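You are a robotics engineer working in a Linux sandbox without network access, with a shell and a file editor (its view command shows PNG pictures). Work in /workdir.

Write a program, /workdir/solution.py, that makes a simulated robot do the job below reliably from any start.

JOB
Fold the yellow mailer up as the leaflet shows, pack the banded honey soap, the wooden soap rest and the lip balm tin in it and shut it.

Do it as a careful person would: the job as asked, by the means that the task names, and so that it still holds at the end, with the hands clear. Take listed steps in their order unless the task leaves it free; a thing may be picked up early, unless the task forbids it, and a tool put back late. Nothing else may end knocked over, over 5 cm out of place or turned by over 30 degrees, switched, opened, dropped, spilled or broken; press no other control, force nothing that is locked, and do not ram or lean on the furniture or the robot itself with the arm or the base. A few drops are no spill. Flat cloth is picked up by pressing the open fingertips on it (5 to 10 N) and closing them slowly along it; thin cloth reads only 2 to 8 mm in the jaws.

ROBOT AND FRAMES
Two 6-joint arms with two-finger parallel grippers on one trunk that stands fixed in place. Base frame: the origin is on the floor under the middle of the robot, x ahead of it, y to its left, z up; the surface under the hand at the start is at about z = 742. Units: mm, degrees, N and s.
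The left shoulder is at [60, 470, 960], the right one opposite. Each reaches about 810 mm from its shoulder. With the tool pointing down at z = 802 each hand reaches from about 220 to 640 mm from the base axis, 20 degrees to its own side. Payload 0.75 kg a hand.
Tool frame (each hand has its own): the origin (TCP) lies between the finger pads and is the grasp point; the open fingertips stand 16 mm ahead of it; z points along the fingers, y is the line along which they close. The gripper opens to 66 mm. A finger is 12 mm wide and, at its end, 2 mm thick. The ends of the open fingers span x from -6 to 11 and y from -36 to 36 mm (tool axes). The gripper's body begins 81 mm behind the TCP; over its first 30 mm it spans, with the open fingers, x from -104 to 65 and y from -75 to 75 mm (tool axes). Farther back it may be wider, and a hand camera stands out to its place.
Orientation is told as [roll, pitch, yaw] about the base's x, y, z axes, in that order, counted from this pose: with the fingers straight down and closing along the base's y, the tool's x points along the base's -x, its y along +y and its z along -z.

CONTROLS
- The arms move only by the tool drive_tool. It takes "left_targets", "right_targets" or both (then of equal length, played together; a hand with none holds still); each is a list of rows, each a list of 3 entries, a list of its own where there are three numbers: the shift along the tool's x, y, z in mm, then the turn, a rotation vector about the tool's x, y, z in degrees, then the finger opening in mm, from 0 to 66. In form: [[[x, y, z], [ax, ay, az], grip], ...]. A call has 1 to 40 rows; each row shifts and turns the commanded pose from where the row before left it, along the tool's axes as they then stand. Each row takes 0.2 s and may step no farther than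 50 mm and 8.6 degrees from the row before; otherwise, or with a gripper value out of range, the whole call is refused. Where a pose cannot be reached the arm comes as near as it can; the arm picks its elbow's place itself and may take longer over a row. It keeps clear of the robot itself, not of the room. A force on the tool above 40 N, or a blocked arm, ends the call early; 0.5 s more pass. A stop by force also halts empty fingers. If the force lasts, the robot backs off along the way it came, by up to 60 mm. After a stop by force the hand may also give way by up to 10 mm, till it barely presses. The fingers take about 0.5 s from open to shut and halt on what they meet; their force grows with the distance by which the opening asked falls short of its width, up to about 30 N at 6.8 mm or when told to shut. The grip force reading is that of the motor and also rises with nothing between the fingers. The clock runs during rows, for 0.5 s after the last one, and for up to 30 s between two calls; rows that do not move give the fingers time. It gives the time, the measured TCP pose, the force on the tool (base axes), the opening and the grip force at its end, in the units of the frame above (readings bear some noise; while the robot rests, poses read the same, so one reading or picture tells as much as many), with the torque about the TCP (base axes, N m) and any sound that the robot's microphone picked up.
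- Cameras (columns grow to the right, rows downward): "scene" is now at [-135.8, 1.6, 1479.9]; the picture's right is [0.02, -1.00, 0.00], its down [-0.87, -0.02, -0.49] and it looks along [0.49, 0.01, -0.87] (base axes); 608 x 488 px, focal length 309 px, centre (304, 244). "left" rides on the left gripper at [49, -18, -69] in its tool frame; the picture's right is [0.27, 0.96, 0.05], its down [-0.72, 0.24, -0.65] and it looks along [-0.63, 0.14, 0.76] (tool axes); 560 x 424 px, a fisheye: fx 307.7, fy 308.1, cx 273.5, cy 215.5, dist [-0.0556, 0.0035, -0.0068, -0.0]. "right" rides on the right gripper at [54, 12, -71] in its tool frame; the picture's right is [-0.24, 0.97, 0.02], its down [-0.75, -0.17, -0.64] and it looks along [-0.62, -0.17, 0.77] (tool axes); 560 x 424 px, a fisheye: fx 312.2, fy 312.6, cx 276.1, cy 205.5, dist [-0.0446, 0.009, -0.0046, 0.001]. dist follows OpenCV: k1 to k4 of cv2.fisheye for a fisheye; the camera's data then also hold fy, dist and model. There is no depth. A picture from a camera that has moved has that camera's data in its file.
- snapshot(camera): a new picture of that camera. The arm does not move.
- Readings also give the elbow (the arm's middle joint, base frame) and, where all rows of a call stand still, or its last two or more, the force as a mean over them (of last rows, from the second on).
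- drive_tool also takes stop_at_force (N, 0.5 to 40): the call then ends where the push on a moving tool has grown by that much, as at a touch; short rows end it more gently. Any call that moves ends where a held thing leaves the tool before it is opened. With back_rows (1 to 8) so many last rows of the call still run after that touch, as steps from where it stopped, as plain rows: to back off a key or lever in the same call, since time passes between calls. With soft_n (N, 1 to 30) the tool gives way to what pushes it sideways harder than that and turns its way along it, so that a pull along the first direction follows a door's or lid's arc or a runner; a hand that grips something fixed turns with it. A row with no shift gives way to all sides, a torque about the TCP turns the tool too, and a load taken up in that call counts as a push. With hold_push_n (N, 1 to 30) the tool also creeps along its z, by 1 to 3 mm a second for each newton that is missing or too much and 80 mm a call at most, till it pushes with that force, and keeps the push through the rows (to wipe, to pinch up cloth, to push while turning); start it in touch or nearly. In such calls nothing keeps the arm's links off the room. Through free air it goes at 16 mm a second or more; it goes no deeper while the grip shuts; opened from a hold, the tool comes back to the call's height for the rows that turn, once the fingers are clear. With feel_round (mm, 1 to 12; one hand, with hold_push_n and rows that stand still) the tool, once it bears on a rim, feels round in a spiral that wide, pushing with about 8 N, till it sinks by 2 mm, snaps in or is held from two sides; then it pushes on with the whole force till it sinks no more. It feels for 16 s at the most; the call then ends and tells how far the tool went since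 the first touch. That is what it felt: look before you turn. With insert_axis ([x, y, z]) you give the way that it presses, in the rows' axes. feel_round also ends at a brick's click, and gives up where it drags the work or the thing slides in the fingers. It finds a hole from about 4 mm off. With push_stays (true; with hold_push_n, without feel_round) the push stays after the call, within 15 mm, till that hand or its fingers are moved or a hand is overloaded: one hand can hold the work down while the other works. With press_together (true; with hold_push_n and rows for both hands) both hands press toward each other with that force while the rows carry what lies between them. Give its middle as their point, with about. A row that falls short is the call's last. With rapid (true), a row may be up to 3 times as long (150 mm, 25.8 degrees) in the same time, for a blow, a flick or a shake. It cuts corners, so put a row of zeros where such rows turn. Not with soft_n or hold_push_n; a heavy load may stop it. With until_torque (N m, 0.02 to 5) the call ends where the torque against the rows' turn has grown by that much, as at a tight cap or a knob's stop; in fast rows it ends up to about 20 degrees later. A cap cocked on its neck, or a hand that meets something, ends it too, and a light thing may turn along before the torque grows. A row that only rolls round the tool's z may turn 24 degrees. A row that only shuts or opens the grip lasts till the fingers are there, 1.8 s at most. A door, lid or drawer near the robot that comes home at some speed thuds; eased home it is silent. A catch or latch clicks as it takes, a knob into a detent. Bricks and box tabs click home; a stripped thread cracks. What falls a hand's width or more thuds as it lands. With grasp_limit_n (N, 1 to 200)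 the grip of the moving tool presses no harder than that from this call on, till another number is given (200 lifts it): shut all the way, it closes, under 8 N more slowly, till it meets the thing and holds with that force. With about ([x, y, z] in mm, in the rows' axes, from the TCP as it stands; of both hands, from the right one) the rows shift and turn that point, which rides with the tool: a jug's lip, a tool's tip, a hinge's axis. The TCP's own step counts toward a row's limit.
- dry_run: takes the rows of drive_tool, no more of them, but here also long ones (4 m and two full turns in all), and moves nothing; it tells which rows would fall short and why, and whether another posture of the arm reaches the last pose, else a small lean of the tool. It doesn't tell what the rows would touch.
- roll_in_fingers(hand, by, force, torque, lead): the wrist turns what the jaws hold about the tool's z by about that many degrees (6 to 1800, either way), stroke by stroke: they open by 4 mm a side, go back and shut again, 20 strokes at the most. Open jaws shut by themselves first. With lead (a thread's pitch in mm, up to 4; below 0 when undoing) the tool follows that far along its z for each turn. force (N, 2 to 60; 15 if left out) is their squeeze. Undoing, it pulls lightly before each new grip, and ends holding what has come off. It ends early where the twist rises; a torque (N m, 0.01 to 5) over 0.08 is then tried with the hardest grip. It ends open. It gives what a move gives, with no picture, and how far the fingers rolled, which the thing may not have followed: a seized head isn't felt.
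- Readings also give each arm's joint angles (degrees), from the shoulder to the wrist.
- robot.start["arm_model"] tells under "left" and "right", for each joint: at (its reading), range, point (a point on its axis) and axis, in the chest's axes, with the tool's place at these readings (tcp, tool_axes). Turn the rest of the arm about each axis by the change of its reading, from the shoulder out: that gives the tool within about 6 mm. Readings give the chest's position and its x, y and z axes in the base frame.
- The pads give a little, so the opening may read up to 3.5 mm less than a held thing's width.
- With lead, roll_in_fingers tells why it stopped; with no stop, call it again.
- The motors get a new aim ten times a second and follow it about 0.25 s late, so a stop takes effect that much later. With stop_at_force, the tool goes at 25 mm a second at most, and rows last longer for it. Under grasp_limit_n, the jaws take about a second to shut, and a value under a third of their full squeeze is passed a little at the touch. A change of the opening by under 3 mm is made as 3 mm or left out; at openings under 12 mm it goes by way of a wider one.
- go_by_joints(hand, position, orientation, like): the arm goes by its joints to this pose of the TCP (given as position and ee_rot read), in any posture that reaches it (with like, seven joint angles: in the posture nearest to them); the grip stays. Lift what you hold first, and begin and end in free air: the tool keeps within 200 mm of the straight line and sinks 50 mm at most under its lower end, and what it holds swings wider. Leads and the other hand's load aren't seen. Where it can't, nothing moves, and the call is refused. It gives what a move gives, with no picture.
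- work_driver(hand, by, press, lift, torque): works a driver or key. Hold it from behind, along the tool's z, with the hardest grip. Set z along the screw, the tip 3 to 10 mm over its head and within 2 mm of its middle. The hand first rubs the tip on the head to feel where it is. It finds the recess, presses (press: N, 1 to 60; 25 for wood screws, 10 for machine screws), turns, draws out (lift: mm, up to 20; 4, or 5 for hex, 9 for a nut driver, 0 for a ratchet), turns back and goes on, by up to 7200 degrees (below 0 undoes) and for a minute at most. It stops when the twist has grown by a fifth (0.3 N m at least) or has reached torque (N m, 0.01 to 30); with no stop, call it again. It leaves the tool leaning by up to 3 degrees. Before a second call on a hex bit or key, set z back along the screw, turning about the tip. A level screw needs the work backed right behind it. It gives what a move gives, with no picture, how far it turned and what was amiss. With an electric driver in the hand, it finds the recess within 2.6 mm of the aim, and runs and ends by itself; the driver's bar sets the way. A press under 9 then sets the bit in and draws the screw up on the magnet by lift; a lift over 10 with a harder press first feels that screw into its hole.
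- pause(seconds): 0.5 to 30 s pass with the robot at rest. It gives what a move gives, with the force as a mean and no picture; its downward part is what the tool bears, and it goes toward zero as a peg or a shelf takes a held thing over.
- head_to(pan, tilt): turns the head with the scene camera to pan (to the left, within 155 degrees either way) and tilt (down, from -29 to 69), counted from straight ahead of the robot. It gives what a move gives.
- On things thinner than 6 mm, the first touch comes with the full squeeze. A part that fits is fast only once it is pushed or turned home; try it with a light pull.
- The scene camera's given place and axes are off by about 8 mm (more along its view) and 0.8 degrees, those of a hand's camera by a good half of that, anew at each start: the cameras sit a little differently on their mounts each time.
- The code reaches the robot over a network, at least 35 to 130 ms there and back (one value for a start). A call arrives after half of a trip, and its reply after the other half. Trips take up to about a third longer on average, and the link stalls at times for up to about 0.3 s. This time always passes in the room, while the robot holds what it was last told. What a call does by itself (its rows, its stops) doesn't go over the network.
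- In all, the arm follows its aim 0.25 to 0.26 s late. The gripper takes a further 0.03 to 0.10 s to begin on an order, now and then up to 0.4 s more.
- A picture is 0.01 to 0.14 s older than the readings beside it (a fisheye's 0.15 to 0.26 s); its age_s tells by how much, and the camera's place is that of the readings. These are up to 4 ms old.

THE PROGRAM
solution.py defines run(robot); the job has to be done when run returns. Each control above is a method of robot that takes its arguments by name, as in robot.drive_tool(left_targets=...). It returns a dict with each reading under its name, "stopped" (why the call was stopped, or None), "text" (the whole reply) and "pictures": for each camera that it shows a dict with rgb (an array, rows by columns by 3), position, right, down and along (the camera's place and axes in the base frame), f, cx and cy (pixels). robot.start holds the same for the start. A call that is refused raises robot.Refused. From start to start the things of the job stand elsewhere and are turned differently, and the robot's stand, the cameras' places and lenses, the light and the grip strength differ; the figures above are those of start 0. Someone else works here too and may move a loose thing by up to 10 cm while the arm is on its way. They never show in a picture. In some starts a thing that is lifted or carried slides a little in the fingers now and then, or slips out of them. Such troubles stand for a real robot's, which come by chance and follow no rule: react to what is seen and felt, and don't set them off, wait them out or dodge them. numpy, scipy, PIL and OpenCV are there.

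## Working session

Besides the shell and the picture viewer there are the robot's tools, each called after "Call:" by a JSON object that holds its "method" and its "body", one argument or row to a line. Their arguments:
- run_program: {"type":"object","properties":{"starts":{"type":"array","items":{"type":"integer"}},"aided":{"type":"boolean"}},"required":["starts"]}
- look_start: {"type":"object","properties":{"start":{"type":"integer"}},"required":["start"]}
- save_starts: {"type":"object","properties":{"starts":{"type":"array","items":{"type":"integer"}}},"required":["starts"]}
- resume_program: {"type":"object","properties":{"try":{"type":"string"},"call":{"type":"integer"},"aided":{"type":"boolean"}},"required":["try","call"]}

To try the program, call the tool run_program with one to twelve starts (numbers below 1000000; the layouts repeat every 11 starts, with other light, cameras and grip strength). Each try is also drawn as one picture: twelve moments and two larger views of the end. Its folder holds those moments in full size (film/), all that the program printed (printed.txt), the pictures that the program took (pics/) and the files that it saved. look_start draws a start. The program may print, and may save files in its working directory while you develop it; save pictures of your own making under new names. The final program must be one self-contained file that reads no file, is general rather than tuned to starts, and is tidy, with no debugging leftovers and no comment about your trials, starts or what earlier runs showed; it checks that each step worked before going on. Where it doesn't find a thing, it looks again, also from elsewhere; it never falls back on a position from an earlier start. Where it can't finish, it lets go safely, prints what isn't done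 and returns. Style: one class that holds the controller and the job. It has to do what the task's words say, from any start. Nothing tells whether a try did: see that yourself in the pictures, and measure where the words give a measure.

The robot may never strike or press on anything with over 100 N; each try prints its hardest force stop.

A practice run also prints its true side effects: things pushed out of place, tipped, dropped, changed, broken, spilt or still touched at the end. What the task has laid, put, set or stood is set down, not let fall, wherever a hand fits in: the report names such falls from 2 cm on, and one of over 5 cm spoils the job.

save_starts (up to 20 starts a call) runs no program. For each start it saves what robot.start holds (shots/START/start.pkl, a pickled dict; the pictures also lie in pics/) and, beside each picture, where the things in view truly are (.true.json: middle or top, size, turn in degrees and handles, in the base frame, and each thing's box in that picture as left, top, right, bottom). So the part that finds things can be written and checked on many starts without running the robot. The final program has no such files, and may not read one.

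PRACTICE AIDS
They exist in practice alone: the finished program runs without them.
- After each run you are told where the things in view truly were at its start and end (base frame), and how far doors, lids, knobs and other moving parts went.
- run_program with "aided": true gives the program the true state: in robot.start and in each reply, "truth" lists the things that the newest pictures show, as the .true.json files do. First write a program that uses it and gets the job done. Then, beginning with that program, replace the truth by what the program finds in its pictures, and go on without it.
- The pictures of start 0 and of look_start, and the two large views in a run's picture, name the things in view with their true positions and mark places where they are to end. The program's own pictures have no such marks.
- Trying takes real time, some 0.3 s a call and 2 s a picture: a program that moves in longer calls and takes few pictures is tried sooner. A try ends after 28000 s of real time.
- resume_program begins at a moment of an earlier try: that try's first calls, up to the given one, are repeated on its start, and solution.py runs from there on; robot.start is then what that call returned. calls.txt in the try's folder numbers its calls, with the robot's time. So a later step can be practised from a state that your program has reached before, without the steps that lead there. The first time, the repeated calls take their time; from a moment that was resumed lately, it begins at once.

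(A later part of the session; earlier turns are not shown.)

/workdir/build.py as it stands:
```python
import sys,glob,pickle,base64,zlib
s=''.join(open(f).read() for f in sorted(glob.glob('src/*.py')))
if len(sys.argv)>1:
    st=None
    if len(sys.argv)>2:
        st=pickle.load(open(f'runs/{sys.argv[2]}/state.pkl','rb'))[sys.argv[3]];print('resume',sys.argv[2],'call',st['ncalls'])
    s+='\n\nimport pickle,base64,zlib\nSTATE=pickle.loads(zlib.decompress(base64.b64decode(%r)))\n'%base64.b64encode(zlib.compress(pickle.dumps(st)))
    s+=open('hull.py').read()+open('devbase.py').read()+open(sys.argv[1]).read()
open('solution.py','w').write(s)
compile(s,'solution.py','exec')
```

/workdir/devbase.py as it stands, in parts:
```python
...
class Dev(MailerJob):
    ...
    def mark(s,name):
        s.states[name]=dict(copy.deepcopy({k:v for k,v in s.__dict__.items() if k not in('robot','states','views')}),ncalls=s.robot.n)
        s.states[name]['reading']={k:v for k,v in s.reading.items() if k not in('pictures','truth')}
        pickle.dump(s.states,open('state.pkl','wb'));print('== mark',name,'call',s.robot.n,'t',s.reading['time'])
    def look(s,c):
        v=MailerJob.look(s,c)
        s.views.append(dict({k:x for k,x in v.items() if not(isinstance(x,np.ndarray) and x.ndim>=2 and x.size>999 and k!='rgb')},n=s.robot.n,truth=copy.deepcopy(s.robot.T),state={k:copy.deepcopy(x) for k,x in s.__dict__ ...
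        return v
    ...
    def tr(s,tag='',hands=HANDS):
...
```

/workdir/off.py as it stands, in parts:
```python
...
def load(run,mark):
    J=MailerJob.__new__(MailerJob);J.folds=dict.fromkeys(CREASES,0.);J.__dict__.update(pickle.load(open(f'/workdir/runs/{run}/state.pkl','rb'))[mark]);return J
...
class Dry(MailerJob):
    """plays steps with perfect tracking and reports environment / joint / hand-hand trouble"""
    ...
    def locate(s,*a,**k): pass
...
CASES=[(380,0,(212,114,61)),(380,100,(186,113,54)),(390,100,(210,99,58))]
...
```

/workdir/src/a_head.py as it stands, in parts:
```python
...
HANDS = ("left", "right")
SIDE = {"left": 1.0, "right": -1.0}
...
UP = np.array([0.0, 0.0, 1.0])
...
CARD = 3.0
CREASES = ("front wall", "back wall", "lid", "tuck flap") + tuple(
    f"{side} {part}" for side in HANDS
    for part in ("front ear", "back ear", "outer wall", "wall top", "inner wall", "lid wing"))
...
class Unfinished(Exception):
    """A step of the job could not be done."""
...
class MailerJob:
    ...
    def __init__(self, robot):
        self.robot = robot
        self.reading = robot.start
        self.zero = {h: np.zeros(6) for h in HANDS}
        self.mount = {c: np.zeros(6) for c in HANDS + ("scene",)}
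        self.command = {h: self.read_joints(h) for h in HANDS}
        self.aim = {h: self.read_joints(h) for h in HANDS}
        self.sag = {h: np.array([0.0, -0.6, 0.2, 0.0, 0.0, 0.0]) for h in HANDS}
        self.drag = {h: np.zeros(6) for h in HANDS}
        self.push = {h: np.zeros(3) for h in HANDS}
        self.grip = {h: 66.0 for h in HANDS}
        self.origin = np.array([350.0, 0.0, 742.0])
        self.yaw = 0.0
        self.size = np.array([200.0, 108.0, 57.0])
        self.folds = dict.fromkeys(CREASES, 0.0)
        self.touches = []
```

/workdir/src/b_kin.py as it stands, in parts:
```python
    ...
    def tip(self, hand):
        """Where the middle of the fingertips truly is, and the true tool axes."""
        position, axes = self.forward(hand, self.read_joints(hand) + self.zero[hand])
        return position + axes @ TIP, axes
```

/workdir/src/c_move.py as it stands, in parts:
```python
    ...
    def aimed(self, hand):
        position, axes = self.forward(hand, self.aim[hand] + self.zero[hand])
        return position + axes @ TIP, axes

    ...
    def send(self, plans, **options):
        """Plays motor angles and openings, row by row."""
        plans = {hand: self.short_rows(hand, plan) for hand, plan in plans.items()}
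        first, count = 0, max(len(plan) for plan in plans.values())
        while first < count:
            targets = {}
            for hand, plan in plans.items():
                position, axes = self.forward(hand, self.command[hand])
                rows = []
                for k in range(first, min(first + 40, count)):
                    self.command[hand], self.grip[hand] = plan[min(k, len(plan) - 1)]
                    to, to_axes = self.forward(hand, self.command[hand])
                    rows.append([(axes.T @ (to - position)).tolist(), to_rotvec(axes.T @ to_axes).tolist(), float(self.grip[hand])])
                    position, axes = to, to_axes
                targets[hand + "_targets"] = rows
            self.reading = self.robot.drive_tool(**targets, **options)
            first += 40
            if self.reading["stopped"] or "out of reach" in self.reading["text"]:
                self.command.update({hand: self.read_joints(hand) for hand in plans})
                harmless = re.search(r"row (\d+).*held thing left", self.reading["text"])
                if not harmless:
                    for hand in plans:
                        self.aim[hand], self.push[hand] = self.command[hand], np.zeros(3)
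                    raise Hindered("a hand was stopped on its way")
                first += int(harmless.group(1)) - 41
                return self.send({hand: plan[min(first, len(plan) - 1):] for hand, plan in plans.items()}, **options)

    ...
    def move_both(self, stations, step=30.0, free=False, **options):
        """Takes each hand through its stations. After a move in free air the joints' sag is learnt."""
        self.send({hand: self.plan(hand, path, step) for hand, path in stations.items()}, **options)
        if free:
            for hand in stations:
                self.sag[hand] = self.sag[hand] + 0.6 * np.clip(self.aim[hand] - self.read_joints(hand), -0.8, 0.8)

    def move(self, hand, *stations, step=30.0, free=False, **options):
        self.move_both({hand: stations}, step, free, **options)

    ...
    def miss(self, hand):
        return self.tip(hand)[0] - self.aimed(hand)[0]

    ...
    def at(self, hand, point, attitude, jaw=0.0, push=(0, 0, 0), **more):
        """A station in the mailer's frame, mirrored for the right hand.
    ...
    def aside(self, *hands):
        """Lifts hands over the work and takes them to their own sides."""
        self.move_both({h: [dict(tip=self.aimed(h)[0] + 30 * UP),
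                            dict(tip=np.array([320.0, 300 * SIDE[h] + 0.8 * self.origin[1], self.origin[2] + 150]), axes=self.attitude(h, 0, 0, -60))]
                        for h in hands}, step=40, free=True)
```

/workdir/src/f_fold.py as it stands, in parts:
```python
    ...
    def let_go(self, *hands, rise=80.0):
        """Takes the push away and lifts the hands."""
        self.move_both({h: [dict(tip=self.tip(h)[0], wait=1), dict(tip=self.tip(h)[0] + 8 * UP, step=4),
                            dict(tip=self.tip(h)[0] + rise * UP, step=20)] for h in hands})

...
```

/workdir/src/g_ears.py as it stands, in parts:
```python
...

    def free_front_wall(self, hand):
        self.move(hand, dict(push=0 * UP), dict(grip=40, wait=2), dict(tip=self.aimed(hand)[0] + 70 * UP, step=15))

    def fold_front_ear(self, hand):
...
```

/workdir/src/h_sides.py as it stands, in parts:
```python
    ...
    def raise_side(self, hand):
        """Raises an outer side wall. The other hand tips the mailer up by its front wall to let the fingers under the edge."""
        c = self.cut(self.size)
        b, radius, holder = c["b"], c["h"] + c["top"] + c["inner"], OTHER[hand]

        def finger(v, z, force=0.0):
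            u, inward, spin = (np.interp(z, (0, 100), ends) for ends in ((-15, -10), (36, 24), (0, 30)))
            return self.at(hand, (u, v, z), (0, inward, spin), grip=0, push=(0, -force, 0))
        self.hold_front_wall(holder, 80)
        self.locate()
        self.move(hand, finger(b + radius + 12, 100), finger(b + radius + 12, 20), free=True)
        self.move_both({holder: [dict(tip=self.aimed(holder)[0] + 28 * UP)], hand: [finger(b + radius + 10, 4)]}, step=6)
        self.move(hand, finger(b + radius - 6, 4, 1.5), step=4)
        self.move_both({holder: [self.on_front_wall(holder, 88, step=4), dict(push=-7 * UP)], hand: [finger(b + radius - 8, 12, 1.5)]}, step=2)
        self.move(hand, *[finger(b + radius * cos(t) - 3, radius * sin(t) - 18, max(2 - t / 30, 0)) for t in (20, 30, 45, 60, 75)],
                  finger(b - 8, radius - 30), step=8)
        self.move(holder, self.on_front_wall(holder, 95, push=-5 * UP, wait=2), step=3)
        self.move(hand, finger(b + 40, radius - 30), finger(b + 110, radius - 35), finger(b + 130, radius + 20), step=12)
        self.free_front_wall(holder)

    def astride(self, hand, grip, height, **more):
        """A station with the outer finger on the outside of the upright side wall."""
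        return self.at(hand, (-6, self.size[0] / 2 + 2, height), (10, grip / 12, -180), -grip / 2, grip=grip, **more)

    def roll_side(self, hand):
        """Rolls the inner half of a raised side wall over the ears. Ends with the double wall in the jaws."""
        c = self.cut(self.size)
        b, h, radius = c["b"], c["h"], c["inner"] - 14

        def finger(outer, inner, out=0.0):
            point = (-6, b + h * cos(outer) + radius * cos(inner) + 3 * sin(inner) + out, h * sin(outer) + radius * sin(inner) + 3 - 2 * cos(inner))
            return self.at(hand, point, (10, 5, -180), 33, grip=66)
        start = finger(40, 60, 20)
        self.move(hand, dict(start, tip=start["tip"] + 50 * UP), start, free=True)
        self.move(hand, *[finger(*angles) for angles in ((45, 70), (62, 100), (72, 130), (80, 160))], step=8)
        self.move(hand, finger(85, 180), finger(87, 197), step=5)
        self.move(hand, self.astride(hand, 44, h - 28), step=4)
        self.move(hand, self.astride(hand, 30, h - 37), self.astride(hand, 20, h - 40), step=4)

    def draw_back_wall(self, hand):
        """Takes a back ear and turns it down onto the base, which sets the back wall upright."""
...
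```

```bash
cd /workdir && ./p
```

```text
## /workdir/runs/047_start0
134 xperiment: L[-5 102 16] m[2 0 3] F[3 -2 11] g8:16 <fp0/lfe 2,fp0/liw -1,fm-0/low -0> bw=91 lbe=90 liw=109 low=90 lwt=71 rbe=90 rfe=93
71.2
135 xperiment: L[-6 103 15] m[1 0 2] F[4 -4 10] g9:10 <fp0/lfe 1,fp45/lwt 3,fp-0/liw -1,fm-0/low 0> liw=103 lwt=78
77.6
 !! 136 drive_tool ['heard: click, click']
136 xperiment: L[-6 103 15] m[1 0 2] F[2 -1 7] g9:7 <fp0/lfe 2,fp-0/liw 0,fm0/low -1,fm45/lwt 3> liw=100 lwt=80
80.1
137 xperiment: L[-6 103 15] m[1 0 2] F[2 -1 8] g9:6 <fp0/lfe 2,fp0/liw 0,fm-0/low -1> 
80.1
138 xperiment: L[-8 103 12] m[-1 1 -1] F[2 -3 5] g9:4 <fp-0/lfe 2,fp-0/liw -1,fm-0/low 0> box[-2 1 0] y0 t0 
80.2
139 xperiment: L[-8 100 80] m[-2 -3 -2] F[0 0 -1] g30:0 <> box[-2 2 0] y0 t0 
140 xperiment: R[25 -100 25] m[0 -5 -4] F[1 0 -2] g40:0 <> box[-2 2 0] y0 t0 
143 end: L[-126 281 153] m[-2 -2 3] F[2 -1 -1] g30:0 <> R[-37 -307 153] m[-1 3 3] F[2 2 -2] g40:0 <> box[-2 2 0] y0 t0 fw=91
== mark end call 143 t 440.0
. 
```

```bash
cd /workdir
ls shots | head -50; ls shots/0 shots/0/pics; cat > t.py <<'E'
import json,glob,os
for s in sorted(map(int,os.listdir('shots'))):
    T={}
    for f in glob.glob(f'shots/{s}/pics/*.true.json'):
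        d=json.load(open(f));d=d if isinstance(d,list) else d.get('things',d)
        for t in d: T[t['name']]=t
    g=lambda n:(T[n]['centre'],T[n]['size'],T[n].get('yaw'),T[n].get('tilt')) if n in T else None
    m=T['yellow mailer']['size']
    f=lambda n:'-' if n not in T else '%s %s y%d'%([int(x) for x in T[n]['centre'][:2]],[int(x) for x in T[n]['size']],T[n]['yaw'])+(' TILT' if T[n].get('tilt') else '')
    print(s,m[:2],f('banded honey soap'),'|',f('wooden soap rest'),'|',f('lip balm tin'))
E
python3 t.py
```

```text
0
1
10
11
12
13
14
15
16
17
18
19
2
3
4
5
6
7
8
9
shots/0:
pics
start.pkl

shots/0/pics:
000_left.json
000_left.png
000_left.true.json
000_right.json
000_right.png
000_right.true.json
000_scene.json
000_scene.png
000_scene.true.json
0 [212.0, 114.0] [450, 317] [79, 55, 22] y56 | [491, -316] [86, 57, 17] y89 | [370, -297] [51, 51, 19] y-73
1 [210.0, 99.0] [352, 433] [76, 53, 21] y85 | [537, -208] [87, 57, 18] y-123 | [364, -221] [45, 45, 18] y-66
2 [191.0, 111.0] [470, 340] [78, 55, 22] y-89 | [403, -341] [88, 58, 17] y-111 | [329, -299] [48, 48, 18] y-118
3 [186.0, 112.0] [450, 353] [75, 53, 23] y-13 | [540, -209] [85, 56, 16] y-3 | [330, -267] [46, 46, 18] y-117
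4 [199.0, 106.0] [460, 401] [70, 49, 22] y129 | [558, -280] [90, 59, 17] y13 | [410, -237] [49, 49, 19] y-116
5 [186.0, 113.0] [340, 411] [69, 49, 22] y-4 | [499, -245] [86, 56, 18] y-101 | [368, -230] [44, 44, 17] y-104
6 [200.0, 112.0] [392, 418] [76, 53, 22] y119 | [506, -208] [81, 53, 18] y25 | [343, -194] [46, 46, 18] y-85
7 [210.0, 110.0] [414, 356] [75, 52, 22] y8 | [434, -347] [89, 58, 17] y163 | [307, -301] [49, 49, 17] y-76
8 [193.0, 109.0] [392, 392] [71, 50, 20] y99 | [529, -192] [80, 52, 16] y-116 | [343, -193] [47, 47, 19] y-103
9 [212.0, 111.0] [410, 439] [78, 55, 22] y116 | [544, -169] [78, 51, 18] y-102 | [427, -184] [51, 51, 17] y-75
10 [205.0, 110.0] [434, 523] [73, 51, 23] y175 | [546, -174] [86, 56, 17] y-18 | [383, -188] [45, 45, 19] y-109
11 [212.0, 114.0] [450, 317] [79, 55, 22] y56 | [491, -316] [86, 57, 17] y89 | [370, -297] [51, 51, 19] y-73
12 [210.0, 99.0] [352, 433] [76, 53, 21] y85 | [537, -208] [87, 57, 18] y-123 | [364, -221] [45, 45, 18] y-66
13 [191.0, 111.0] [470, 340] [78, 55, 22] y-89 | [403, -341] [88, 58, 17] y-111 | [329, -299] [48, 48, 18] y-118
14 [186.0, 112.0] [450, 354] [75, 53, 23] y-13 | [540, -209] [85, 56, 16] y-3 | [330, -267] [46, 46, 18] y-117
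15 [199.0, 106.0] [460, 401] [70, 49, 22] y129 | [558, -280] [90, 59, 17] y13 | [410, -237] [49, 49, 19] y-116
16 [186.0, 113.0] [340, 411] [69, 49, 22] y-4 | [499, -246] [86, 56, 18] y-101 | [368, -230] [44, 44, 17] y-104
17 [200.0, 112.0] [392, 418] [76, 53, 22] y119 | [506, -208] [81, 53, 18] y25 | [343, -194] [46, 46, 18] y-85
18 [210.0, 110.0] [414, 356] [75, 52, 22] y8 | [434, -347] [89, 58, 17] y163 | [307, -301] [49, 49, 17] y-76
19 [193.0, 109.0] [392, 392] [71, 50, 20] y99 | [529, -192] [80, 52, 16] y-116 | [343, -193] [47, 47, 19] y-103
```

```bash
cd /workdir && python3 - <<'E'
import pickle
s=pickle.load(open('runs/047_start0/state.pkl','rb'))['end'];print(list(s['reading'].keys()));print(s['reading']['text'])
s=open('src/c_move.py').read()
s=s.replace("""            first += 40
""","""            self.clicks += self.reading["text"].count("click")
            first += 40
""")
open('src/c_move.py','w').write(s)
s=open('src/a_head.py').read()
s=s.replace("        self.touches = []\n","        self.touches = []\n        self.clicks = 0\n")
open('src/a_head.py','w').write(s)
s=open('src/h_sides.py').read()
s=s.replace("""        self.move(hand, self.astride(hand, 44, h - 28), step=4)
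        self.move(hand, self.astride(hand, 30, h - 37), self.astride(hand, 20, h - 40), step=4)
""","""        self.move(hand, self.astride(hand, 44, h - 28), self.astride(hand, 36, 13), step=4)

    def lock_side(self, hand):
        \"\"\"Squeezes the double wall shut at its foot, then eases the grip and strokes down till the tabs click into their slots.\"\"\"
        before = self.clicks
        self.move(hand, *[self.astride(hand, grip, 13, wait=1) for grip in (24, 16)], dict(self.astride(hand, 10, 13), grip=0, wait=4), step=4)
        for squeeze in (10, 7, 5):
            self.move(hand, dict(push=-14 * UP, wait=5), grasp_limit_n=squeeze)
            if self.clicks >= before + 2:
                break
        self.move(hand, dict(push=-5 * UP), grasp_limit_n=200)
        return self.clicks >= before + 2

    def press_wall_tops(self):
        \"\"\"Presses the tops of both side walls, so that the tabs go right home.\"\"\"
        def top(hand, above, **more):
            return self.at(hand, (-6, self.size[0] / 2 - 5, self.size[2] + CARD + above), (10, 10, 90), **more)
        self.move_both({h: [top(h, 40), top(h, 12, grip=0, step=10, wait=2)] for h in HANDS}, free=True)
        self.move_both({h: [top(h, 0, step=4), dict(push=-12 * UP, wait=5)] for h in HANDS})
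        self.let_go(*HANDS, rise=40)
""").replace("(10, grip / 12, -180)","(10, grip / 12 - 1, -180)").replace("""        self.move(hand, *[finger(*angles) for angles in ((45, 70), (62, 100), (72, 130), (80, 160))], step=8)
        self.move(hand, finger(85, 180), finger(87, 197), step=5)""","""        self.move(hand, *[finger(*angles) for angles in ((45, 70), (62, 100), (72, 130), (80, 160))], step=8)
        self.move(hand, finger(85, 180), finger(87, 197), step=5)""")
open('src/h_sides.py','w').write(s)
s=open('src/g_ears.py').read()
s=s.replace('''    def free_front_wall(self, hand):
        self.move(hand, dict(push=0 * UP), dict(grip=40, wait=2), dict(tip=self.aimed(hand)[0] + 70 * UP, step=15))
''','''    def unhand(self, *hands):
        """Opens the jaws round a wall and lifts them off it."""
        self.move_both({h: [dict(push=0 * UP), dict(grip=40, wait=2), dict(tip=self.aimed(h)[0] + 75 * UP, step=15)] for h in hands})
''')
open('src/g_ears.py','w').write(s)
E
sed -i 's/free_front_wall/unhand/' src/*.py e*.py
cat > e4.py <<'E'

def experiment(J):
    h,o='left','right'
    J.raise_side(o);J.locate()
    J.raise_side(h);J.locate();J.mark('raised')
    J.draw_back_wall(o);J.locate();J.look('scene');J.mark('drawn')
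    J.roll_side(h);print(J.lock_side(h));J.mark('left')
    J.unhand(o);J.locate();J.roll_side(o);print(J.lock_side(o))
    J.unhand(*HANDS);J.locate();J.mark('right')
    J.press_wall_tops();J.aside(*HANDS);J.look('scene');J.locate();J.tr('end');J.mark('sides')
E
cat > t.py <<'E'
from off import *
for c in CASES:
    D=Dry(*c,folds={'back wall':62,'front wall':76,**{f'{s} {e} ear':91 for s in HANDS for e in('front','back')}})
    h,o='left','right'
    D.raise_side(o);D.raise_side(h);D.draw_back_wall(o);D.roll_side(h);D.lock_side(h);D.unhand(o);D.roll_side(o);D.lock_side(o);D.unhand(*HANDS)
    D.folds.update({k:90 for k in CREASES if 'wall' in k});D.show=True
    D.press_wall_tops();D.aside(*HANDS)
E
python3 t.py
```

```text
['stopped', 'text', 'time', 'left_position', 'left_ee_rot', 'left_wrist_force', 'left_moment', 'left_grip_width', 'left_finger_force', 'left_joint angles', 'left_elbow', 'right_position', 'right_ee_rot', 'right_wrist_force', 'right_moment', 'right_grip_width', 'right_finger_force', 'right_joint angles', 'right_elbow', "left joints allow a turn about the tool's z of", "right joints allow a turn about the tool's z of", 'chest position', 'chest axes', 'head pan, tilt']
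time: 440.0
left_position: [317.1, 305.1, 910.0]
left_ee_rot: [0.3, 0.7, -61.6]
left_wrist_force: [2.0, -1.6, -0.6]
left_moment: [-0.06, -0.05, 0.02]
left_grip_width: 30.0
left_finger_force: 0.1
left_joint angles: [33.0, -2.1, 0.0, 122.6, -0.7, 60.0, -28.3]
left_elbow: [101.0, 443.0, 1262.0]
right_position: [318.0, -294.1, 910.7]
right_ee_rot: [0.4, 0.7, 59.4]
right_wrist_force: [2.1, 1.5, -1.5]
right_moment: [0.05, -0.1, 0.01]
right_grip_width: 39.8
right_finger_force: 0.0
right_joint angles: [34.3, -0.7, 0.0, 120.8, 0.0, 60.8, -25.2]
right_elbow: [106.1, -439.1, 1261.0]
left joints allow a turn about the tool's z of: [140.0, -200.0]
right joints allow a turn about the tool's z of: [200.0, -150.0]
chest position: [0.0, 0.1, 960.0]
chest axes: [[1.0, 0.0, 0.0], [0.0, 1.0, 0.0], [0.0, 0.0, 1.0]]
head pan, tilt: [2.9, 54.9]
## 380 0 (212, 114, 61)
press_wall_tops 4 39 {'hands d405/d405': 0} (array([ -6., 101.,  76.]), array([ -50.,   27.,  100.,    2.,   39., -141.]), '') (array([  -6., -101.,   76.]), array([ 50.,  27., 100.,  -2.,  39., 141.]), '')
press_wall_tops 5 9 {} (array([ -6., 101.,  64.]), array([ -50.,   29.,  100.,    2.,   37., -141.]), 'rail90/lid 3,rail90/llw 3,fp0/low -0,fp0/lwt -1,fp-0/liw 0,fm-0/low -0,fm-0/lwt -1,fm0/liw 1') (array([  -6., -101.,   64.]), array([ 50.,  29., 100.,  -2.,  37., 141.]), 'rail90/lid 3,rail90/rlw 3,fp-0/row -0,fp-0/rwt -1,fp0/riw 1,fm0/row -0,fm0/rwt -1,fm-0/riw 0')
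let_go 2 6 {} (array([ -6., 101., 104.]), array([ -50.,   24.,   98.,    2.,   43., -141.]), '') (array([  -6., -101.,  104.]), array([ 50.,  24.,  98.,  -2.,  43., 141.]), '')
aside 2 27 {} (array([-60., 300., 150.]), array([-33.,  -0., 122.,   0.,  58.,  27.]), '') (array([ -60., -300.,  150.]), array([ 33.,  -0., 122.,  -0.,  58., -27.]), '')
## 380 100 (186, 113, 54)
press_wall_tops 4 40 {'hands d405/d405': 0} (array([-6., 88., 69.]), array([ -41.,   19.,  116.,   -2.,   31., -130.]), '') (array([ -6., -88.,  69.]), array([ 58.,  43.,  71.,  -4.,  52., 150.]), '')
press_wall_tops 5 9 {} (array([-6., 88., 57.]), array([ -41.,   21.,  116.,   -2.,   29., -130.]), 'rail90/lid 3,rail90/llw 4,fp0/low -0,fp0/lwt -1,fp-0/liw 0,fm0/low -0,fm0/lwt -1,fm0/liw 1') (array([ -6., -88.,  57.]), array([ 58.,  44.,  72.,  -4.,  50., 150.]), 'rail90/lid 3,rail90/rlw 4,fp-0/row -0,fp-0/rwt -1,fp0/riw 1,fm0/row -0,fm0/rwt -1,fm-0/riw 0')
let_go 2 6 {} (array([-6., 88., 97.]), array([ -41.,   16.,  114.,   -2.,   36., -130.]), '') (array([ -6., -88.,  97.]), array([ 58.,  41.,  70.,  -4.,  55., 150.]), '')
aside 2 27 {} (array([-60., 280., 150.]), array([-19.,  -6., 130.,  -0.,  57.,  41.]), '') (array([ -60., -320.,  150.]), array([ 44.,   8., 111.,   0.,  61., -16.]), '')
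## 390 100 (210, 99, 58)
press_wall_tops 4 40 {'hands d405/d405': 1} (array([ -6., 100.,  73.]), array([ -39.,   19.,  115.,   -3.,   32., -127.]), '') (array([  -6., -100.,   73.]), array([ 56.,  42.,  73.,  -4.,  51., 148.]), '')
press_wall_tops 5 10 {} (array([ -6., 100.,  61.]), array([ -39.,   20.,  116.,   -3.,   30., -126.]), 'fp0/low -0,fp0/lwt -1,fp-0/liw 0,fm0/low -0,fm0/lwt -1,fm0/liw 1') (array([  -6., -100.,   61.]), array([ 56.,  43.,  73.,  -4.,  50., 148.]), 'fp-0/row -0,fp-0/rwt -1,fp0/riw 1,fm0/row -0,fm0/rwt -1,fm-0/riw 0')
let_go 2 7 {} (array([ -6., 100., 101.]), array([ -39.,   15.,  114.,   -3.,   37., -127.]), '') (array([  -6., -100.,  101.]), array([ 56.,  40.,  71.,  -3.,  55., 148.]), '')
aside 2 27 {} (array([-70., 280., 150.]), array([-19.,  -6., 130.,   0.,  57.,  41.]), '') (array([ -70., -320.,  150.]), array([ 44.,   8., 111.,   0.,  61., -16.]), '')
```

```bash
cd /workdir && sed -i 's/(10, 10, 90), \*\*more)/(10, 6, -155), **more)/; s/top(h, 12, grip=0, step=10/top(h, 12, grip=3, step=10/' src/h_sides.py && python3 t.py | grep -v '{}' | cut -c1-100; python3 build.py e4.py 042_start0 left
```

```text
## 380 0 (212, 114, 61)
## 380 100 (186, 113, 54)
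## 390 100 (210, 99, 58)
resume 042_start0 call 108
```

Call:
{"method": "resume_program", "body": {
  "try": "042_start0",
  "call": 108,
  "aided": true
}}

```text
start 0: the program ran to its end; ended at 489 s after 50 calls; force stops 0; side effects: none; picture: runs/048_start0/film.png
truly, at the start (base frame, mm): yellow mailer middle [333.0, -40.0, 744.0], turned -99.0 degrees; banded honey soap middle [450.0, 317.0, 753.0], turned 56.0 degrees; yellow mailer inside top [337.0, -41.0, 745.0], turned -99.0 degrees; wooden soap rest middle [491.0, -316.0, 751.0], turned 89.0 degrees; lip balm tin middle [370.0, -297.0, 752.0], turned -73.0 degrees; yellow mailer left outer wall middle [355.0, 95.0, 744.0], turned to -0.0 degrees (shut 90.0, open 0.0); yellow mailer left wall top middle [360.0, 128.0, 744.0], turned to 0.0 degrees (shut 90.0, open 0.0); yellow mailer left front ear middle [268.0, 99.0, 744.0], turned to -0.0 degrees (shut 90.0, open 0.0); yellow mailer left inner wall middle [365.0, 161.0, 744.0], turned to 0.0 degrees (shut 90.0, open 0.0); yellow mailer left back ear middle [438.0, 72.0, 744.0], turned to 0.0 degrees (shut 90.0, open 0.0); yellow mailer front wall middle [246.0, -26.0, 744.0], turned to 0.0 degrees (shut 90.0, open 0.0); yellow mailer back wall middle [419.0, -55.0, 744.0], turned to -0.0 degrees (shut 90.0, open 0.0); yellow mailer right inner wall middle [300.0, -242.0, 744.0], turned to 0.0 degrees (shut 90.0, open 0.0); yellow mailer right wall top middle [305.0, -209.0, 744.0], turned to 0.0 degrees (shut 90.0, open 0.0); yellow mailer right outer wall middle [311.0, -175.0, 744.0], turned to 0.0 degrees (shut 90.0, open 0.0); yellow mailer left lid wing middle [523.0, 47.0, 744.0], turned to 0.0 degrees (shut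 90.0, open 0.0)
truly, at the end (base frame, mm): yellow mailer middle [390.0, 13.0, 744.0], turned -97.0 degrees; banded honey soap middle [450.0, 317.0, 753.0], turned 56.0 degrees; yellow mailer inside top [395.0, 13.0, 745.0], turned -97.0 degrees; wooden soap rest middle [491.0, -316.0, 751.0], turned 89.0 degrees; lip balm tin middle [370.0, -297.0, 752.0], turned -73.0 degrees; yellow mailer right lid wing middle [439.0, -110.0, 861.0], turned to 0.1 degrees (shut 90.0, open 0.0); yellow mailer right inner wall middle [378.0, -99.0, 805.0], turned to 64.3 degrees (shut 90.0, open 0.0); yellow mailer right outer wall middle [376.0, -111.0, 768.0], turned to 51.7 degrees (shut 90.0, open 0.0); yellow mailer left wall top middle [402.0, 115.0, 805.0], turned to 92.9 degrees (shut 90.0, open 0.0); yellow mailer left front ear middle [371.0, 119.0, 773.0], turned to 89.5 degrees (shut 90.0, open 0.0); yellow mailer left lid wing middle [465.0, 123.0, 861.0], turned to 0.0 degrees (shut 90.0, open 0.0); yellow mailer left outer wall middle [403.0, 119.0, 775.0], turned to 89.6 degrees (shut 90.0, open 0.0); yellow mailer left inner wall middle [402.0, 112.0, 775.0], turned to 86.5 degrees (shut 90.0, open 0.0); yellow mailer right back ear middle [412.0, -93.0, 774.0], turned to 89.6 degrees (shut 90.0, open 0.0); yellow mailer left back ear middle [435.0, 111.0, 774.0], turned to 89.5 degrees (shut 90.0, open 0.0); surface cleaner bottle middle [467.0, 537.0, 855.0], turned 35.0 degrees
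truly, parts that move: yellow mailer left outer wall turns from 90 (shut) to 0 (open) degrees: -0 at the start, -0 to 90.4 on the way, 89.6 at the end; yellow mailer left wall top turns from 90 (shut) to 0 (open) degrees: 0 at the start, 0 to 98.6 on the way, 92.9 at the end; yellow mailer left front ear turns from 90 (shut) to 0 (open) degrees: -0 at the start, -0 to 91.5 on the way, 89.5 at the end; yellow mailer left inner wall turns from 90 (shut) to 0 (open) degrees: 0 at the start, 0 to 110.3 on the way, 86.5 at the end; yellow mailer left back ear turns from 90 (shut) to 0 (open) degrees: 0 at the start, 0 to 90.5 on the way, 89.5 at the end; yellow mailer front wall turns from 90 (shut) to 0 (open) degrees: 0 at the start, 0 to 92.4 on the way, 91.1 at the end; yellow mailer back wall turns from 90 (shut) to 0 (open) degrees: -0 at the start, -0 to 91.1 on the way, 91 at the end; yellow mailer right inner wall turns from 90 (shut) to 0 (open) degrees: 0 at the start, -0.1 to 110.3 on the way, 64.3 at the end
```

```bash
cd /workdir && ./p
```

```text
## /workdir/runs/048_start0
110 ront_wall: L[-63 55 33] m[0 0 -3] F[0 0 5] g2:30 <fp-0/fw -1,fm0/fw -0> box[-2 0 0] y-1 t0 bw=63 fw=80 lbe=90 lfe=91 rbe=91 rfe=93
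112 aise_side: L[-63 56 63] m[-1 1 -1] F[0 -1 -2] g2:30 <> R[-15 -243 4] m[0 -1 0] F[1 0 1] g0:24 <> box[-2 2 15] y0 t15 fw=66
113 aise_side: R[-9 -228 4] m[6 -1 0] F[-1 -4 1] g0:23 <fp12/riw -0> box[0 5 15] y1 t15 
114 aise_side: L[-58 60 34] m[1 4 -3] F[-1 3 8] g2:30 <fp-0/fw -1,fm-0/fw -0> R[-11 -224 13] m[3 1 1] F[1 -2 -1] g0:24 <fp15/riw 1> box[0 5 0] y0 t0 fw=89 riw=5 row=9 rwt=5
115 aise_side: R[-8 -100 93] m[2 -3 -4] F[-1 -3 0] g0:23 <fp0/riw 0,fm0/riw 1> box[2 7 0] y2 t0 row=88 rwt=10
116 aise_side: L[-54 59 34] m[0 3 -3] F[-4 6 8] g2:30 <fp-0/fw -0,fm0/fw -0> box[3 5 0] y1 t0 fw=92
117 aise_side: R[-10 -235 148] m[0 1 1] F[0 1 -2] g0:23 <> box[3 5 0] y1 t0 riw=1 rwt=5
118 unhand: L[-53 57 112] m[1 1 0] F[0 0 -1] g40:0 <> box[3 5 0] y1 t0 row=44
120 ront_wall: R[-63 -58 31] m[0 -3 -5] F[1 3 4] g2:30 <fp0/fw 0,fm0/fw -1> box[-2 0 0] y0 t0 fw=81
122 aise_side: R[-62 -57 59] m[-1 -1 -5] F[0 0 -3] g2:29 <> L[-16 241 4] m[-1 -1 0] F[-3 0 6] g0:22 <> box[-2 1 14] y0 t15 fw=66
123 aise_side: L[-9 230 4] m[6 4 0] F[-1 4 0] g0:23 <fm12/liw -1> box[1 0 15] y-1 t15 
124 aise_side: R[-57 -60 31] m[1 -4 -6] F[-1 -2 7] g2:30 <fp-0/fw 1,fm3/fw -1> L[-9 224 14] m[5 0 2] F[1 3 -1] g0:22 <fm15/liw -1> box[0 -2 0] y-1 t0 fw=88 liw=5 low=8 lwt=5
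125 aise_side: L[-7 101 97] m[3 3 0] F[-3 3 0] g0:22 <fp0/liw 0,fm-0/liw -1> box[1 -3 0] y-1 t0 low=90
126 aise_side: R[-55 -59 31] m[-1 -3 -5] F[-3 -5 6] g2:30 <fp-0/fw 0,fm0/fw -1> box[1 -3 0] y-1 t0 fw=92
127 aise_side: L[-8 236 149] m[2 1 2] F[0 0 -2] g0:22 <> box[2 -2 0] y-1 t0 liw=1 lwt=1
128 unhand: R[-52 -56 109] m[1 0 -3] F[0 0 -2] g40:0 <> box[2 -2 0] y-2 t0 
== mark raised call 128 t 402.8
131 back_wall: R[26 -105 25] m[0 -3 -4] F[1 2 0] g2:29 <fp0/rbe -1,fm0/rbe 0> box[0 -3 0] y-1 t0 bw=91
== mark drawn call 132 t 422.5
135 roll_side: L[-4 110 76] m[2 2 -2] F[-4 5 3] g66:0 <fp0/liw -0> box[3 -6 0] y0 t0 liw=22 lwt=43
136 roll_side: L[-1 99 54] m[5 1 4] F[2 0 6] g66:0 <fp-0/liw -0> box[3 -6 0] y0 t0 liw=41 lwt=69
137 roll_side: L[-6 86 14] m[0 -4 0] F[2 -2 2] g36:0 <fp0/liw 0,fm0/low 0> box[-1 -3 0] y1 t0 liw=53 lwt=99
138 lock_side: L[-6 100 15] m[0 -3 2] F[1 -1 -2] g8:18 <fp0/liw -0,fm-0/lfe 2,fm0/low -1,fm45/lwt 3> box[-1 -2 0] y0 t0 lfe=90 liw=110 lwt=70
139 lock_side: L[-7 101 15] m[-1 -2 2] F[3 -3 12] g8:18 <fp0/lfe 3,fp48/lwt 3,fp0/liw -1,fm0/lfe 3,fm0/low 0> box[-1 -2 0] y0 t0 
140 lock_side: L[-7 101 15] m[-1 -2 2] F[4 -4 9] g8:18 <fp0/liw -0,fm0/lfe 2,fm0/low -1> 
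141 lock_side: L[-7 101 15] m[-1 -2 2] F[3 -3 10] g8:18 <fp0/liw -0,fm-0/lfe 2,fm-0/low -1> 
142 lock_side: L[-7 101 15] m[-1 -2 2] F[2 -2 6] g8:18 <fp0/liw -0,fm-0/lfe 2,fm-0/low -1> 
False
== mark left call 142 t 452.8
143 unhand: R[26 -100 100] m[-2 -1 -4] F[0 0 -2] g40:0 <> box[-2 -1 0] y0 t0 
145 roll_side: R[-4 -109 77] m[2 -1 0] F[-3 -5 2] g66:0 <fm-0/riw -0> box[4 7 0] y1 t0 liw=108 lwt=72 riw=16 row=90 rwt=46
146 roll_side: R[-2 -96 52] m[4 2 2] F[0 -1 3] g66:0 <fm-0/riw -0> box[4 7 0] y1 t0 rwt=93
147 roll_side: R[-6 -87 12] m[0 2 -1] F[0 0 2] g36:1 <fp-0/row 2,fm-0/riw -1> box[1 4 0] y1 t0 riw=55 rwt=99
148 lock_side: R[-8 -99 14] m[-2 3 1] F[1 5 -2] g8:22 <fp0/row -0,fm-0/rfe -0,fm-0/riw -1> box[0 3 0] y0 t0 riw=110 rwt=70
149 lock_side: R[-8 -101 14] m[-2 2 1] F[4 7 10] g8:22 <fp0/row -0,fm0/rfe -0,fm0/riw -1> box[-1 2 0] y1 t0 
150 lock_side: R[-8 -101 14] m[-2 2 1] F[3 7 11] g8:23 <fp0/row -0,fm0/rfe -0,fm0/riw -1> box[-1 2 0] y1 t0 
151 lock_side: R[-8 -101 14] m[-2 2 1] F[3 7 10] g8:22 <fp0/row -0,fm-0/rfe -0,fm0/riw -1> box[-1 2 0] y1 t0 
152 lock_side: R[-9 -102 14] m[-3 1 1] F[2 3 3] g8:22 <fp-0/row -0,fm-0/rfe -0,fm-0/riw -1> box[-2 1 0] y0 t0 
False
153 unhand: L[-5 101 86] m[-1 -3 -1] F[0 0 -1] g41:0 <> R[-8 -101 84] m[-2 2 -4] F[0 0 -2] g40:0 <> box[-2 0 0] y0 t0 liw=106
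== mark right call 153 t 478.1
 !! 155 drive_tool ['heard: click, click']
155 wall_tops: L[-6 99 64] m[0 -2 0] F[0 -2 21] g2:0 <fp0/lwt 1,fp0/liw 1,fm-0/low 1,fm-0/lwt -0,fm-0/liw -0> R[-5 -99 67] m[1 2 2] F[-3 -5 27] g3:1 <fp0/row 2,fp0/rwt -1,fp0/riw -0,fm0/rwt 0,fm0/riw 0> liw=86 lwt=94
158 end: L[-111 284 152] m[0 0 2] F[2 -1 -1] g3:0 <> R[-35 -307 153] m[-2 3 3] F[1 2 0] g3:0 <> riw=64 row=52 rwt=52
== mark sides call 158 t 489.3
. 
```

```bash
cd /workdir && cat > e5.py <<'E'

def experiment(J):
    h,o='left','right'
    J.locate()
    J.move(h,dict(push=-14*UP,wait=3))
    J.move(h,dict(grip=7,wait=6))
    J.move(h,dict(grip=0,push=-5*UP,wait=4))
    J.unhand(o);J.locate();J.roll_side(o);J.mark('rolled')
    J.move(o,*[J.astride(o,g,13,wait=1) for g in (24,16,10)],step=4)
    J.move(o,dict(grip=6.5,wait=6))
    J.move(o,dict(push=-14*UP,wait=6))
    J.move(o,dict(grip=0,wait=4))
    J.move(o,dict(grip=7,wait=6))
    J.move(o,dict(grip=0,wait=4))
    J.move(o,dict(wait=4),grasp_limit_n=10)
    J.move(o,dict(wait=4),grasp_limit_n=7)
E
python3 build.py e5.py 048_start0 left
```

```text
resume 048_start0 call 142
```

Call:
{"method": "resume_program", "body": {
  "try": "048_start0",
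  "call": 142,
  "aided": true
}}

```text
start 0: the program ran to its end; ended at 488 s after 17 calls; force stops 0; side effects: gift right side is still touched; gift right inner is still touched; gift left side is still touched; gift left inner is still touched; picture: runs/049_start0/film.png
truly, at the start (base frame, mm): yellow mailer middle [333.0, -40.0, 744.0], turned -99.0 degrees; banded honey soap middle [450.0, 317.0, 753.0], turned 56.0 degrees; yellow mailer inside top [337.0, -41.0, 745.0], turned -99.0 degrees; wooden soap rest middle [491.0, -316.0, 751.0], turned 89.0 degrees; lip balm tin middle [370.0, -297.0, 752.0], turned -73.0 degrees; yellow mailer left outer wall middle [355.0, 95.0, 744.0], turned to -0.0 degrees (shut 90.0, open 0.0); yellow mailer left wall top middle [360.0, 128.0, 744.0], turned to 0.0 degrees (shut 90.0, open 0.0); yellow mailer left front ear middle [268.0, 99.0, 744.0], turned to -0.0 degrees (shut 90.0, open 0.0); yellow mailer left inner wall middle [365.0, 161.0, 744.0], turned to 0.0 degrees (shut 90.0, open 0.0); yellow mailer left back ear middle [438.0, 72.0, 744.0], turned to 0.0 degrees (shut 90.0, open 0.0); yellow mailer front wall middle [246.0, -26.0, 744.0], turned to 0.0 degrees (shut 90.0, open 0.0); yellow mailer back wall middle [419.0, -55.0, 744.0], turned to -0.0 degrees (shut 90.0, open 0.0); yellow mailer right inner wall middle [300.0, -242.0, 744.0], turned to 0.0 degrees (shut 90.0, open 0.0); yellow mailer right wall top middle [305.0, -209.0, 744.0], turned to 0.0 degrees (shut 90.0, open 0.0); yellow mailer right outer wall middle [311.0, -175.0, 744.0], turned to 0.0 degrees (shut 90.0, open 0.0); yellow mailer left lid wing middle [523.0, 47.0, 744.0], turned to 0.0 degrees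 (shut 90.0, open 0.0)
truly, at the end (base frame, mm): yellow mailer middle [390.0, 14.0, 744.0], turned -97.0 degrees; banded honey soap middle [450.0, 317.0, 753.0], turned 56.0 degrees; yellow mailer inside top [394.0, 13.0, 745.0], turned -97.0 degrees; wooden soap rest middle [491.0, -316.0, 751.0], turned 89.0 degrees; lip balm tin middle [370.0, -297.0, 752.0], turned -73.0 degrees; yellow mailer left outer wall middle [402.0, 119.0, 775.0], turned to 89.9 degrees (shut 90.0, open 0.0); yellow mailer left inner wall middle [401.0, 113.0, 777.0], turned to 107.5 degrees (shut 90.0, open 0.0); yellow mailer right outer wall middle [378.0, -92.0, 775.0], turned to 89.7 degrees (shut 90.0, open 0.0); yellow mailer right inner wall middle [378.0, -85.0, 776.0], turned to 100.2 degrees (shut 90.0, open 0.0); yellow mailer left front ear middle [371.0, 119.0, 773.0], turned to 89.5 degrees (shut 90.0, open 0.0); yellow mailer left wall top middle [402.0, 116.0, 806.0], turned to 72.7 degrees (shut 90.0, open 0.0); yellow mailer right wall top middle [378.0, -89.0, 806.0], turned to 80.1 degrees (shut 90.0, open 0.0); yellow mailer left back ear middle [433.0, 112.0, 773.0], turned to 89.5 degrees (shut 90.0, open 0.0); yellow mailer right back ear middle [410.0, -92.0, 773.0], turned to 89.5 degrees (shut 90.0, open 0.0); yellow mailer front wall middle [334.0, 20.0, 774.0], turned to 91.1 degrees (shut 90.0, open 0.0); yellow mailer left lid wing middle [459.0, 124.0, 861.0], turned to 0.0 degrees (shut 90.0, open 0.0)
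truly, parts that move: yellow mailer left outer wall turns from 90 (shut) to 0 (open) degrees: -0 at the start, -0 to 90.4 on the way, 89.9 at the end; yellow mailer left wall top turns from 90 (shut) to 0 (open) degrees: 0 at the start, 0 to 98.6 on the way, 72.7 at the end; yellow mailer left front ear turns from 90 (shut) to 0 (open) degrees: -0 at the start, -0 to 91.5 on the way, 89.5 at the end; yellow mailer left inner wall turns from 90 (shut) to 0 (open) degrees: 0 at the start, 0 to 110.3 on the way, 107.5 at the end; yellow mailer left back ear turns from 90 (shut) to 0 (open) degrees: 0 at the start, 0 to 90.5 on the way, 89.5 at the end; yellow mailer front wall turns from 90 (shut) to 0 (open) degrees: 0 at the start, 0 to 92.4 on the way, 91.1 at the end; yellow mailer back wall turns from 90 (shut) to 0 (open) degrees: -0 at the start, -0 to 91 on the way, 91 at the end; yellow mailer right inner wall turns from 90 (shut) to 0 (open) degrees: 0 at the start, -0.1 to 109.7 on the way, 100.2 at the end
```

```bash
cd /workdir && ./p
```

```text
## /workdir/runs/049_start0
143 xperiment: L[-6 102 15] m[-1 -2 2] F[3 -2 8] g8:18 <fp0/liw -0,fm0/lfe 2,fm0/low -1> lbe=90 lfe=90 liw=109 low=90 lwt=71 rbe=90 rfe=93 row=43 rwt=5
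144 xperiment: L[-6 102 15] m[-1 -2 2] F[3 -3 10] g8:18 <fp0/liw -0,fm0/lfe 2,fm0/low -1> 
145 xperiment: L[-7 103 15] m[-1 -1 2] F[2 -3 5] g8:18 <fp-0/lfe 3,fp-0/liw -1,fm-0/lfe 3,fm-0/low -0> 
146 unhand: R[27 -98 102] m[-2 0 -2] F[0 1 -1] g40:0 <> 
148 roll_side: R[-6 -110 77] m[0 -2 0] F[-2 -5 2] g66:0 <fm0/riw -0> box[2 4 0] y1 t0 bw=91 fw=91 riw=17 row=90 rwt=45
149 roll_side: R[-4 -96 52] m[1 2 2] F[1 0 3] g66:0 <fm0/riw 0> box[2 4 0] y1 t0 rwt=91
 !! 150 drive_tool ['stopped in row 12 (right hand): the held thing left the tool; the commanded pose is now the measured one']
151 roll_side: R[-8 -87 14] m[-2 3 1] F[0 1 2] g36:0 <fp0/row -0,fm-0/riw -0> box[2 2 0] y0 t0 rfe=92 riw=52 rwt=99
== mark rolled call 151 t 473.0
152 xperiment: R[-9 -100 15] m[-3 2 2] F[1 5 2] g11:5 <fp-0/rfe 2,fp-0/row -0,fm-0/riw -0> liw=108 lwt=73 rfe=90 riw=108 rwt=70
153 xperiment: R[-9 -101 15] m[-3 2 2] F[1 3 -1] g9:11 <fp0/rfe 3,fp-0/row -0,fm0/rfe 3,fm0/riw -1> box[0 2 0] y0 t0 riw=110
154 xperiment: R[-9 -101 15] m[-3 1 2] F[3 6 10] g9:12 <fp-0/rfe 2,fp0/row -1,fm-0/riw -0> riw=108 rwt=72
155 xperiment: R[-10 -101 15] m[-4 1 2] F[2 7 12] g8:31 <fp0/rfe 2,fp-0/row -1,fm0/riw -1> 
156 xperiment: R[-10 -102 14] m[-4 0 1] F[2 6 8] g9:8 <fp-0/row 1,fm0/rfe 3,fm48/rwt 3,fm0/riw -1> riw=101 rwt=79
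157 xperiment: R[-10 -102 14] m[-4 0 1] F[1 5 9] g8:30 <fp0/rfe 3,fp0/row 0,fm-0/rfe 2,fm48/rwt 3,fm0/riw -1> 
158 xperiment: R[-10 -102 14] m[-4 0 1] F[1 5 7] g9:11 <fp-0/row 0,fm-0/rfe 2,fm48/rwt 3,fm-0/riw -1> 
 !! 159 drive_tool ['heard: click, click']
159 xperiment: R[-10 -102 14] m[-4 0 1] F[2 4 8] g9:7 <fp0/row 1,fm-0/rfe 3,fm48/rwt 3,fm-0/riw -1> 
. 
```

```bash
cd /workdir && python3 - <<'E'
s=open('src/h_sides.py').read()
i=s.index("        before = self.clicks");j=s.index("    def press_wall_tops")
s=s[:i]+'''        wanted = self.clicks + 2
        for _ in range(3):
            self.move(hand, *[self.astride(hand, grip, 14, wait=2) for grip in (24, 16, 10)], step=4)
            for squeeze in (12, 8, 6, 4.5, 3):
                self.move(hand, dict(grip=0, wait=2), dict(push=-16 * UP, wait=3), grasp_limit_n=squeeze)
                if self.clicks >= wanted or self.miss(hand)[2] < -4:
                    break
            self.move(hand, dict(tip=self.tip(hand)[0], wait=2), dict(push=-5 * UP), grasp_limit_n=200)
            if self.clicks >= wanted:
                return
        raise Unfinished(f"the {hand} side wall's tabs did not click home")

'''+s[j:]
open('src/h_sides.py','w').write(s)
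E
cat > e5.py <<'E'

def experiment(J):
    h,o='left','right'
    J.locate()
    J.roll_side(h);J.lock_side(h);J.mark('left')
    J.unhand(o);J.locate();J.roll_side(o);J.lock_side(o)
    J.unhand(*HANDS);J.locate();J.mark('right')
    J.press_wall_tops();J.aside(*HANDS);J.look('scene');J.locate();J.tr('end');J.mark('sides')
E
python3 build.py e5.py 048_start0 drawn
```

```text
resume 048_start0 call 132
```

Call:
{"method": "resume_program", "body": {
  "try": "048_start0",
  "call": 132,
  "aided": true
}}

```text
start 0: the program ran to its end; ended at 516 s after 38 calls; force stops 0; side effects: none; picture: runs/050_start0/film.png
truly, at the start (base frame, mm): yellow mailer middle [333.0, -40.0, 744.0], turned -99.0 degrees; banded honey soap middle [450.0, 317.0, 753.0], turned 56.0 degrees; yellow mailer inside top [337.0, -41.0, 745.0], turned -99.0 degrees; wooden soap rest middle [491.0, -316.0, 751.0], turned 89.0 degrees; lip balm tin middle [370.0, -297.0, 752.0], turned -73.0 degrees; yellow mailer left outer wall middle [355.0, 95.0, 744.0], turned to -0.0 degrees (shut 90.0, open 0.0); yellow mailer left wall top middle [360.0, 128.0, 744.0], turned to 0.0 degrees (shut 90.0, open 0.0); yellow mailer left front ear middle [268.0, 99.0, 744.0], turned to -0.0 degrees (shut 90.0, open 0.0); yellow mailer left inner wall middle [365.0, 161.0, 744.0], turned to 0.0 degrees (shut 90.0, open 0.0); yellow mailer left back ear middle [438.0, 72.0, 744.0], turned to 0.0 degrees (shut 90.0, open 0.0); yellow mailer front wall middle [246.0, -26.0, 744.0], turned to 0.0 degrees (shut 90.0, open 0.0); yellow mailer back wall middle [419.0, -55.0, 744.0], turned to -0.0 degrees (shut 90.0, open 0.0); yellow mailer right inner wall middle [300.0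, -242.0, 744.0], turned to 0.0 degrees (shut 90.0, open 0.0); yellow mailer right wall top middle [305.0, -209.0, 744.0], turned to 0.0 degrees (shut 90.0, open 0.0); yellow mailer right outer wall middle [311.0, -175.0, 744.0], turned to 0.0 degrees (shut 90.0, open 0.0); yellow mailer left lid wing middle [523.0, 47.0, 744.0], turned to 0.0 degrees (shut 90.0, open 0.0)
truly, at the end (base frame, mm): yellow mailer middle [389.0, 12.0, 744.0], turned -97.0 degrees; banded honey soap middle [450.0, 317.0, 753.0], turned 56.0 degrees; yellow mailer inside top [394.0, 12.0, 745.0], turned -97.0 degrees; wooden soap rest middle [491.0, -316.0, 751.0], turned 89.0 degrees; lip balm tin middle [370.0, -297.0, 752.0], turned -73.0 degrees; yellow mailer right lid wing middle [430.0, -111.0, 861.0], turned to 0.1 degrees (shut 90.0, open 0.0); yellow mailer right wall top middle [376.0, -90.0, 805.0], turned to 93.4 degrees (shut 90.0, open 0.0); yellow mailer left wall top middle [402.0, 114.0, 806.0], turned to 81.2 degrees (shut 90.0, open 0.0); yellow mailer left lid wing middle [460.0, 122.0, 861.0], turned to 0.0 degrees (shut 90.0, open 0.0); yellow mailer left front ear middle [371.0, 118.0, 773.0], turned to 89.5 degrees (shut 90.0, open 0.0); yellow mailer left outer wall middle [402.0, 118.0, 775.0], turned to 89.6 degrees (shut 90.0, open 0.0); yellow mailer right inner wall middle [377.0, -86.0, 775.0], turned to 85.9 degrees (shut 90.0, open 0.0); yellow mailer left inner wall middle [402.0, 111.0, 776.0], turned to 98.1 degrees (shut 90.0, open 0.0); yellow mailer right back ear middle [408.0, -94.0, 773.0], turned to 89.5 degrees (shut 90.0, open 0.0); yellow mailer left back ear middle [433.0, 110.0, 773.0], turned to 89.5 degrees (shut 90.0, open 0.0); surface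 cleaner bottle middle [467.0, 537.0, 855.0], turned 35.0 degrees
truly, parts that move: yellow mailer left outer wall turns from 90 (shut) to 0 (open) degrees: -0 at the start, -0 to 90.4 on the way, 89.6 at the end; yellow mailer left wall top turns from 90 (shut) to 0 (open) degrees: 0 at the start, 0 to 98.6 on the way, 81.2 at the end; yellow mailer left front ear turns from 90 (shut) to 0 (open) degrees: -0 at the start, -0 to 91.5 on the way, 89.5 at the end; yellow mailer left inner wall turns from 90 (shut) to 0 (open) degrees: 0 at the start, 0 to 109.5 on the way, 98.1 at the end; yellow mailer left back ear turns from 90 (shut) to 0 (open) degrees: 0 at the start, 0 to 90.5 on the way, 89.5 at the end; yellow mailer front wall turns from 90 (shut) to 0 (open) degrees: 0 at the start, 0 to 92.4 on the way, 91.1 at the end; yellow mailer back wall turns from 90 (shut) to 0 (open) degrees: -0 at the start, -0 to 91.3 on the way, 91 at the end; yellow mailer right inner wall turns from 90 (shut) to 0 (open) degrees: 0 at the start, -0.1 to 106.1 on the way, 85.9 at the end
```

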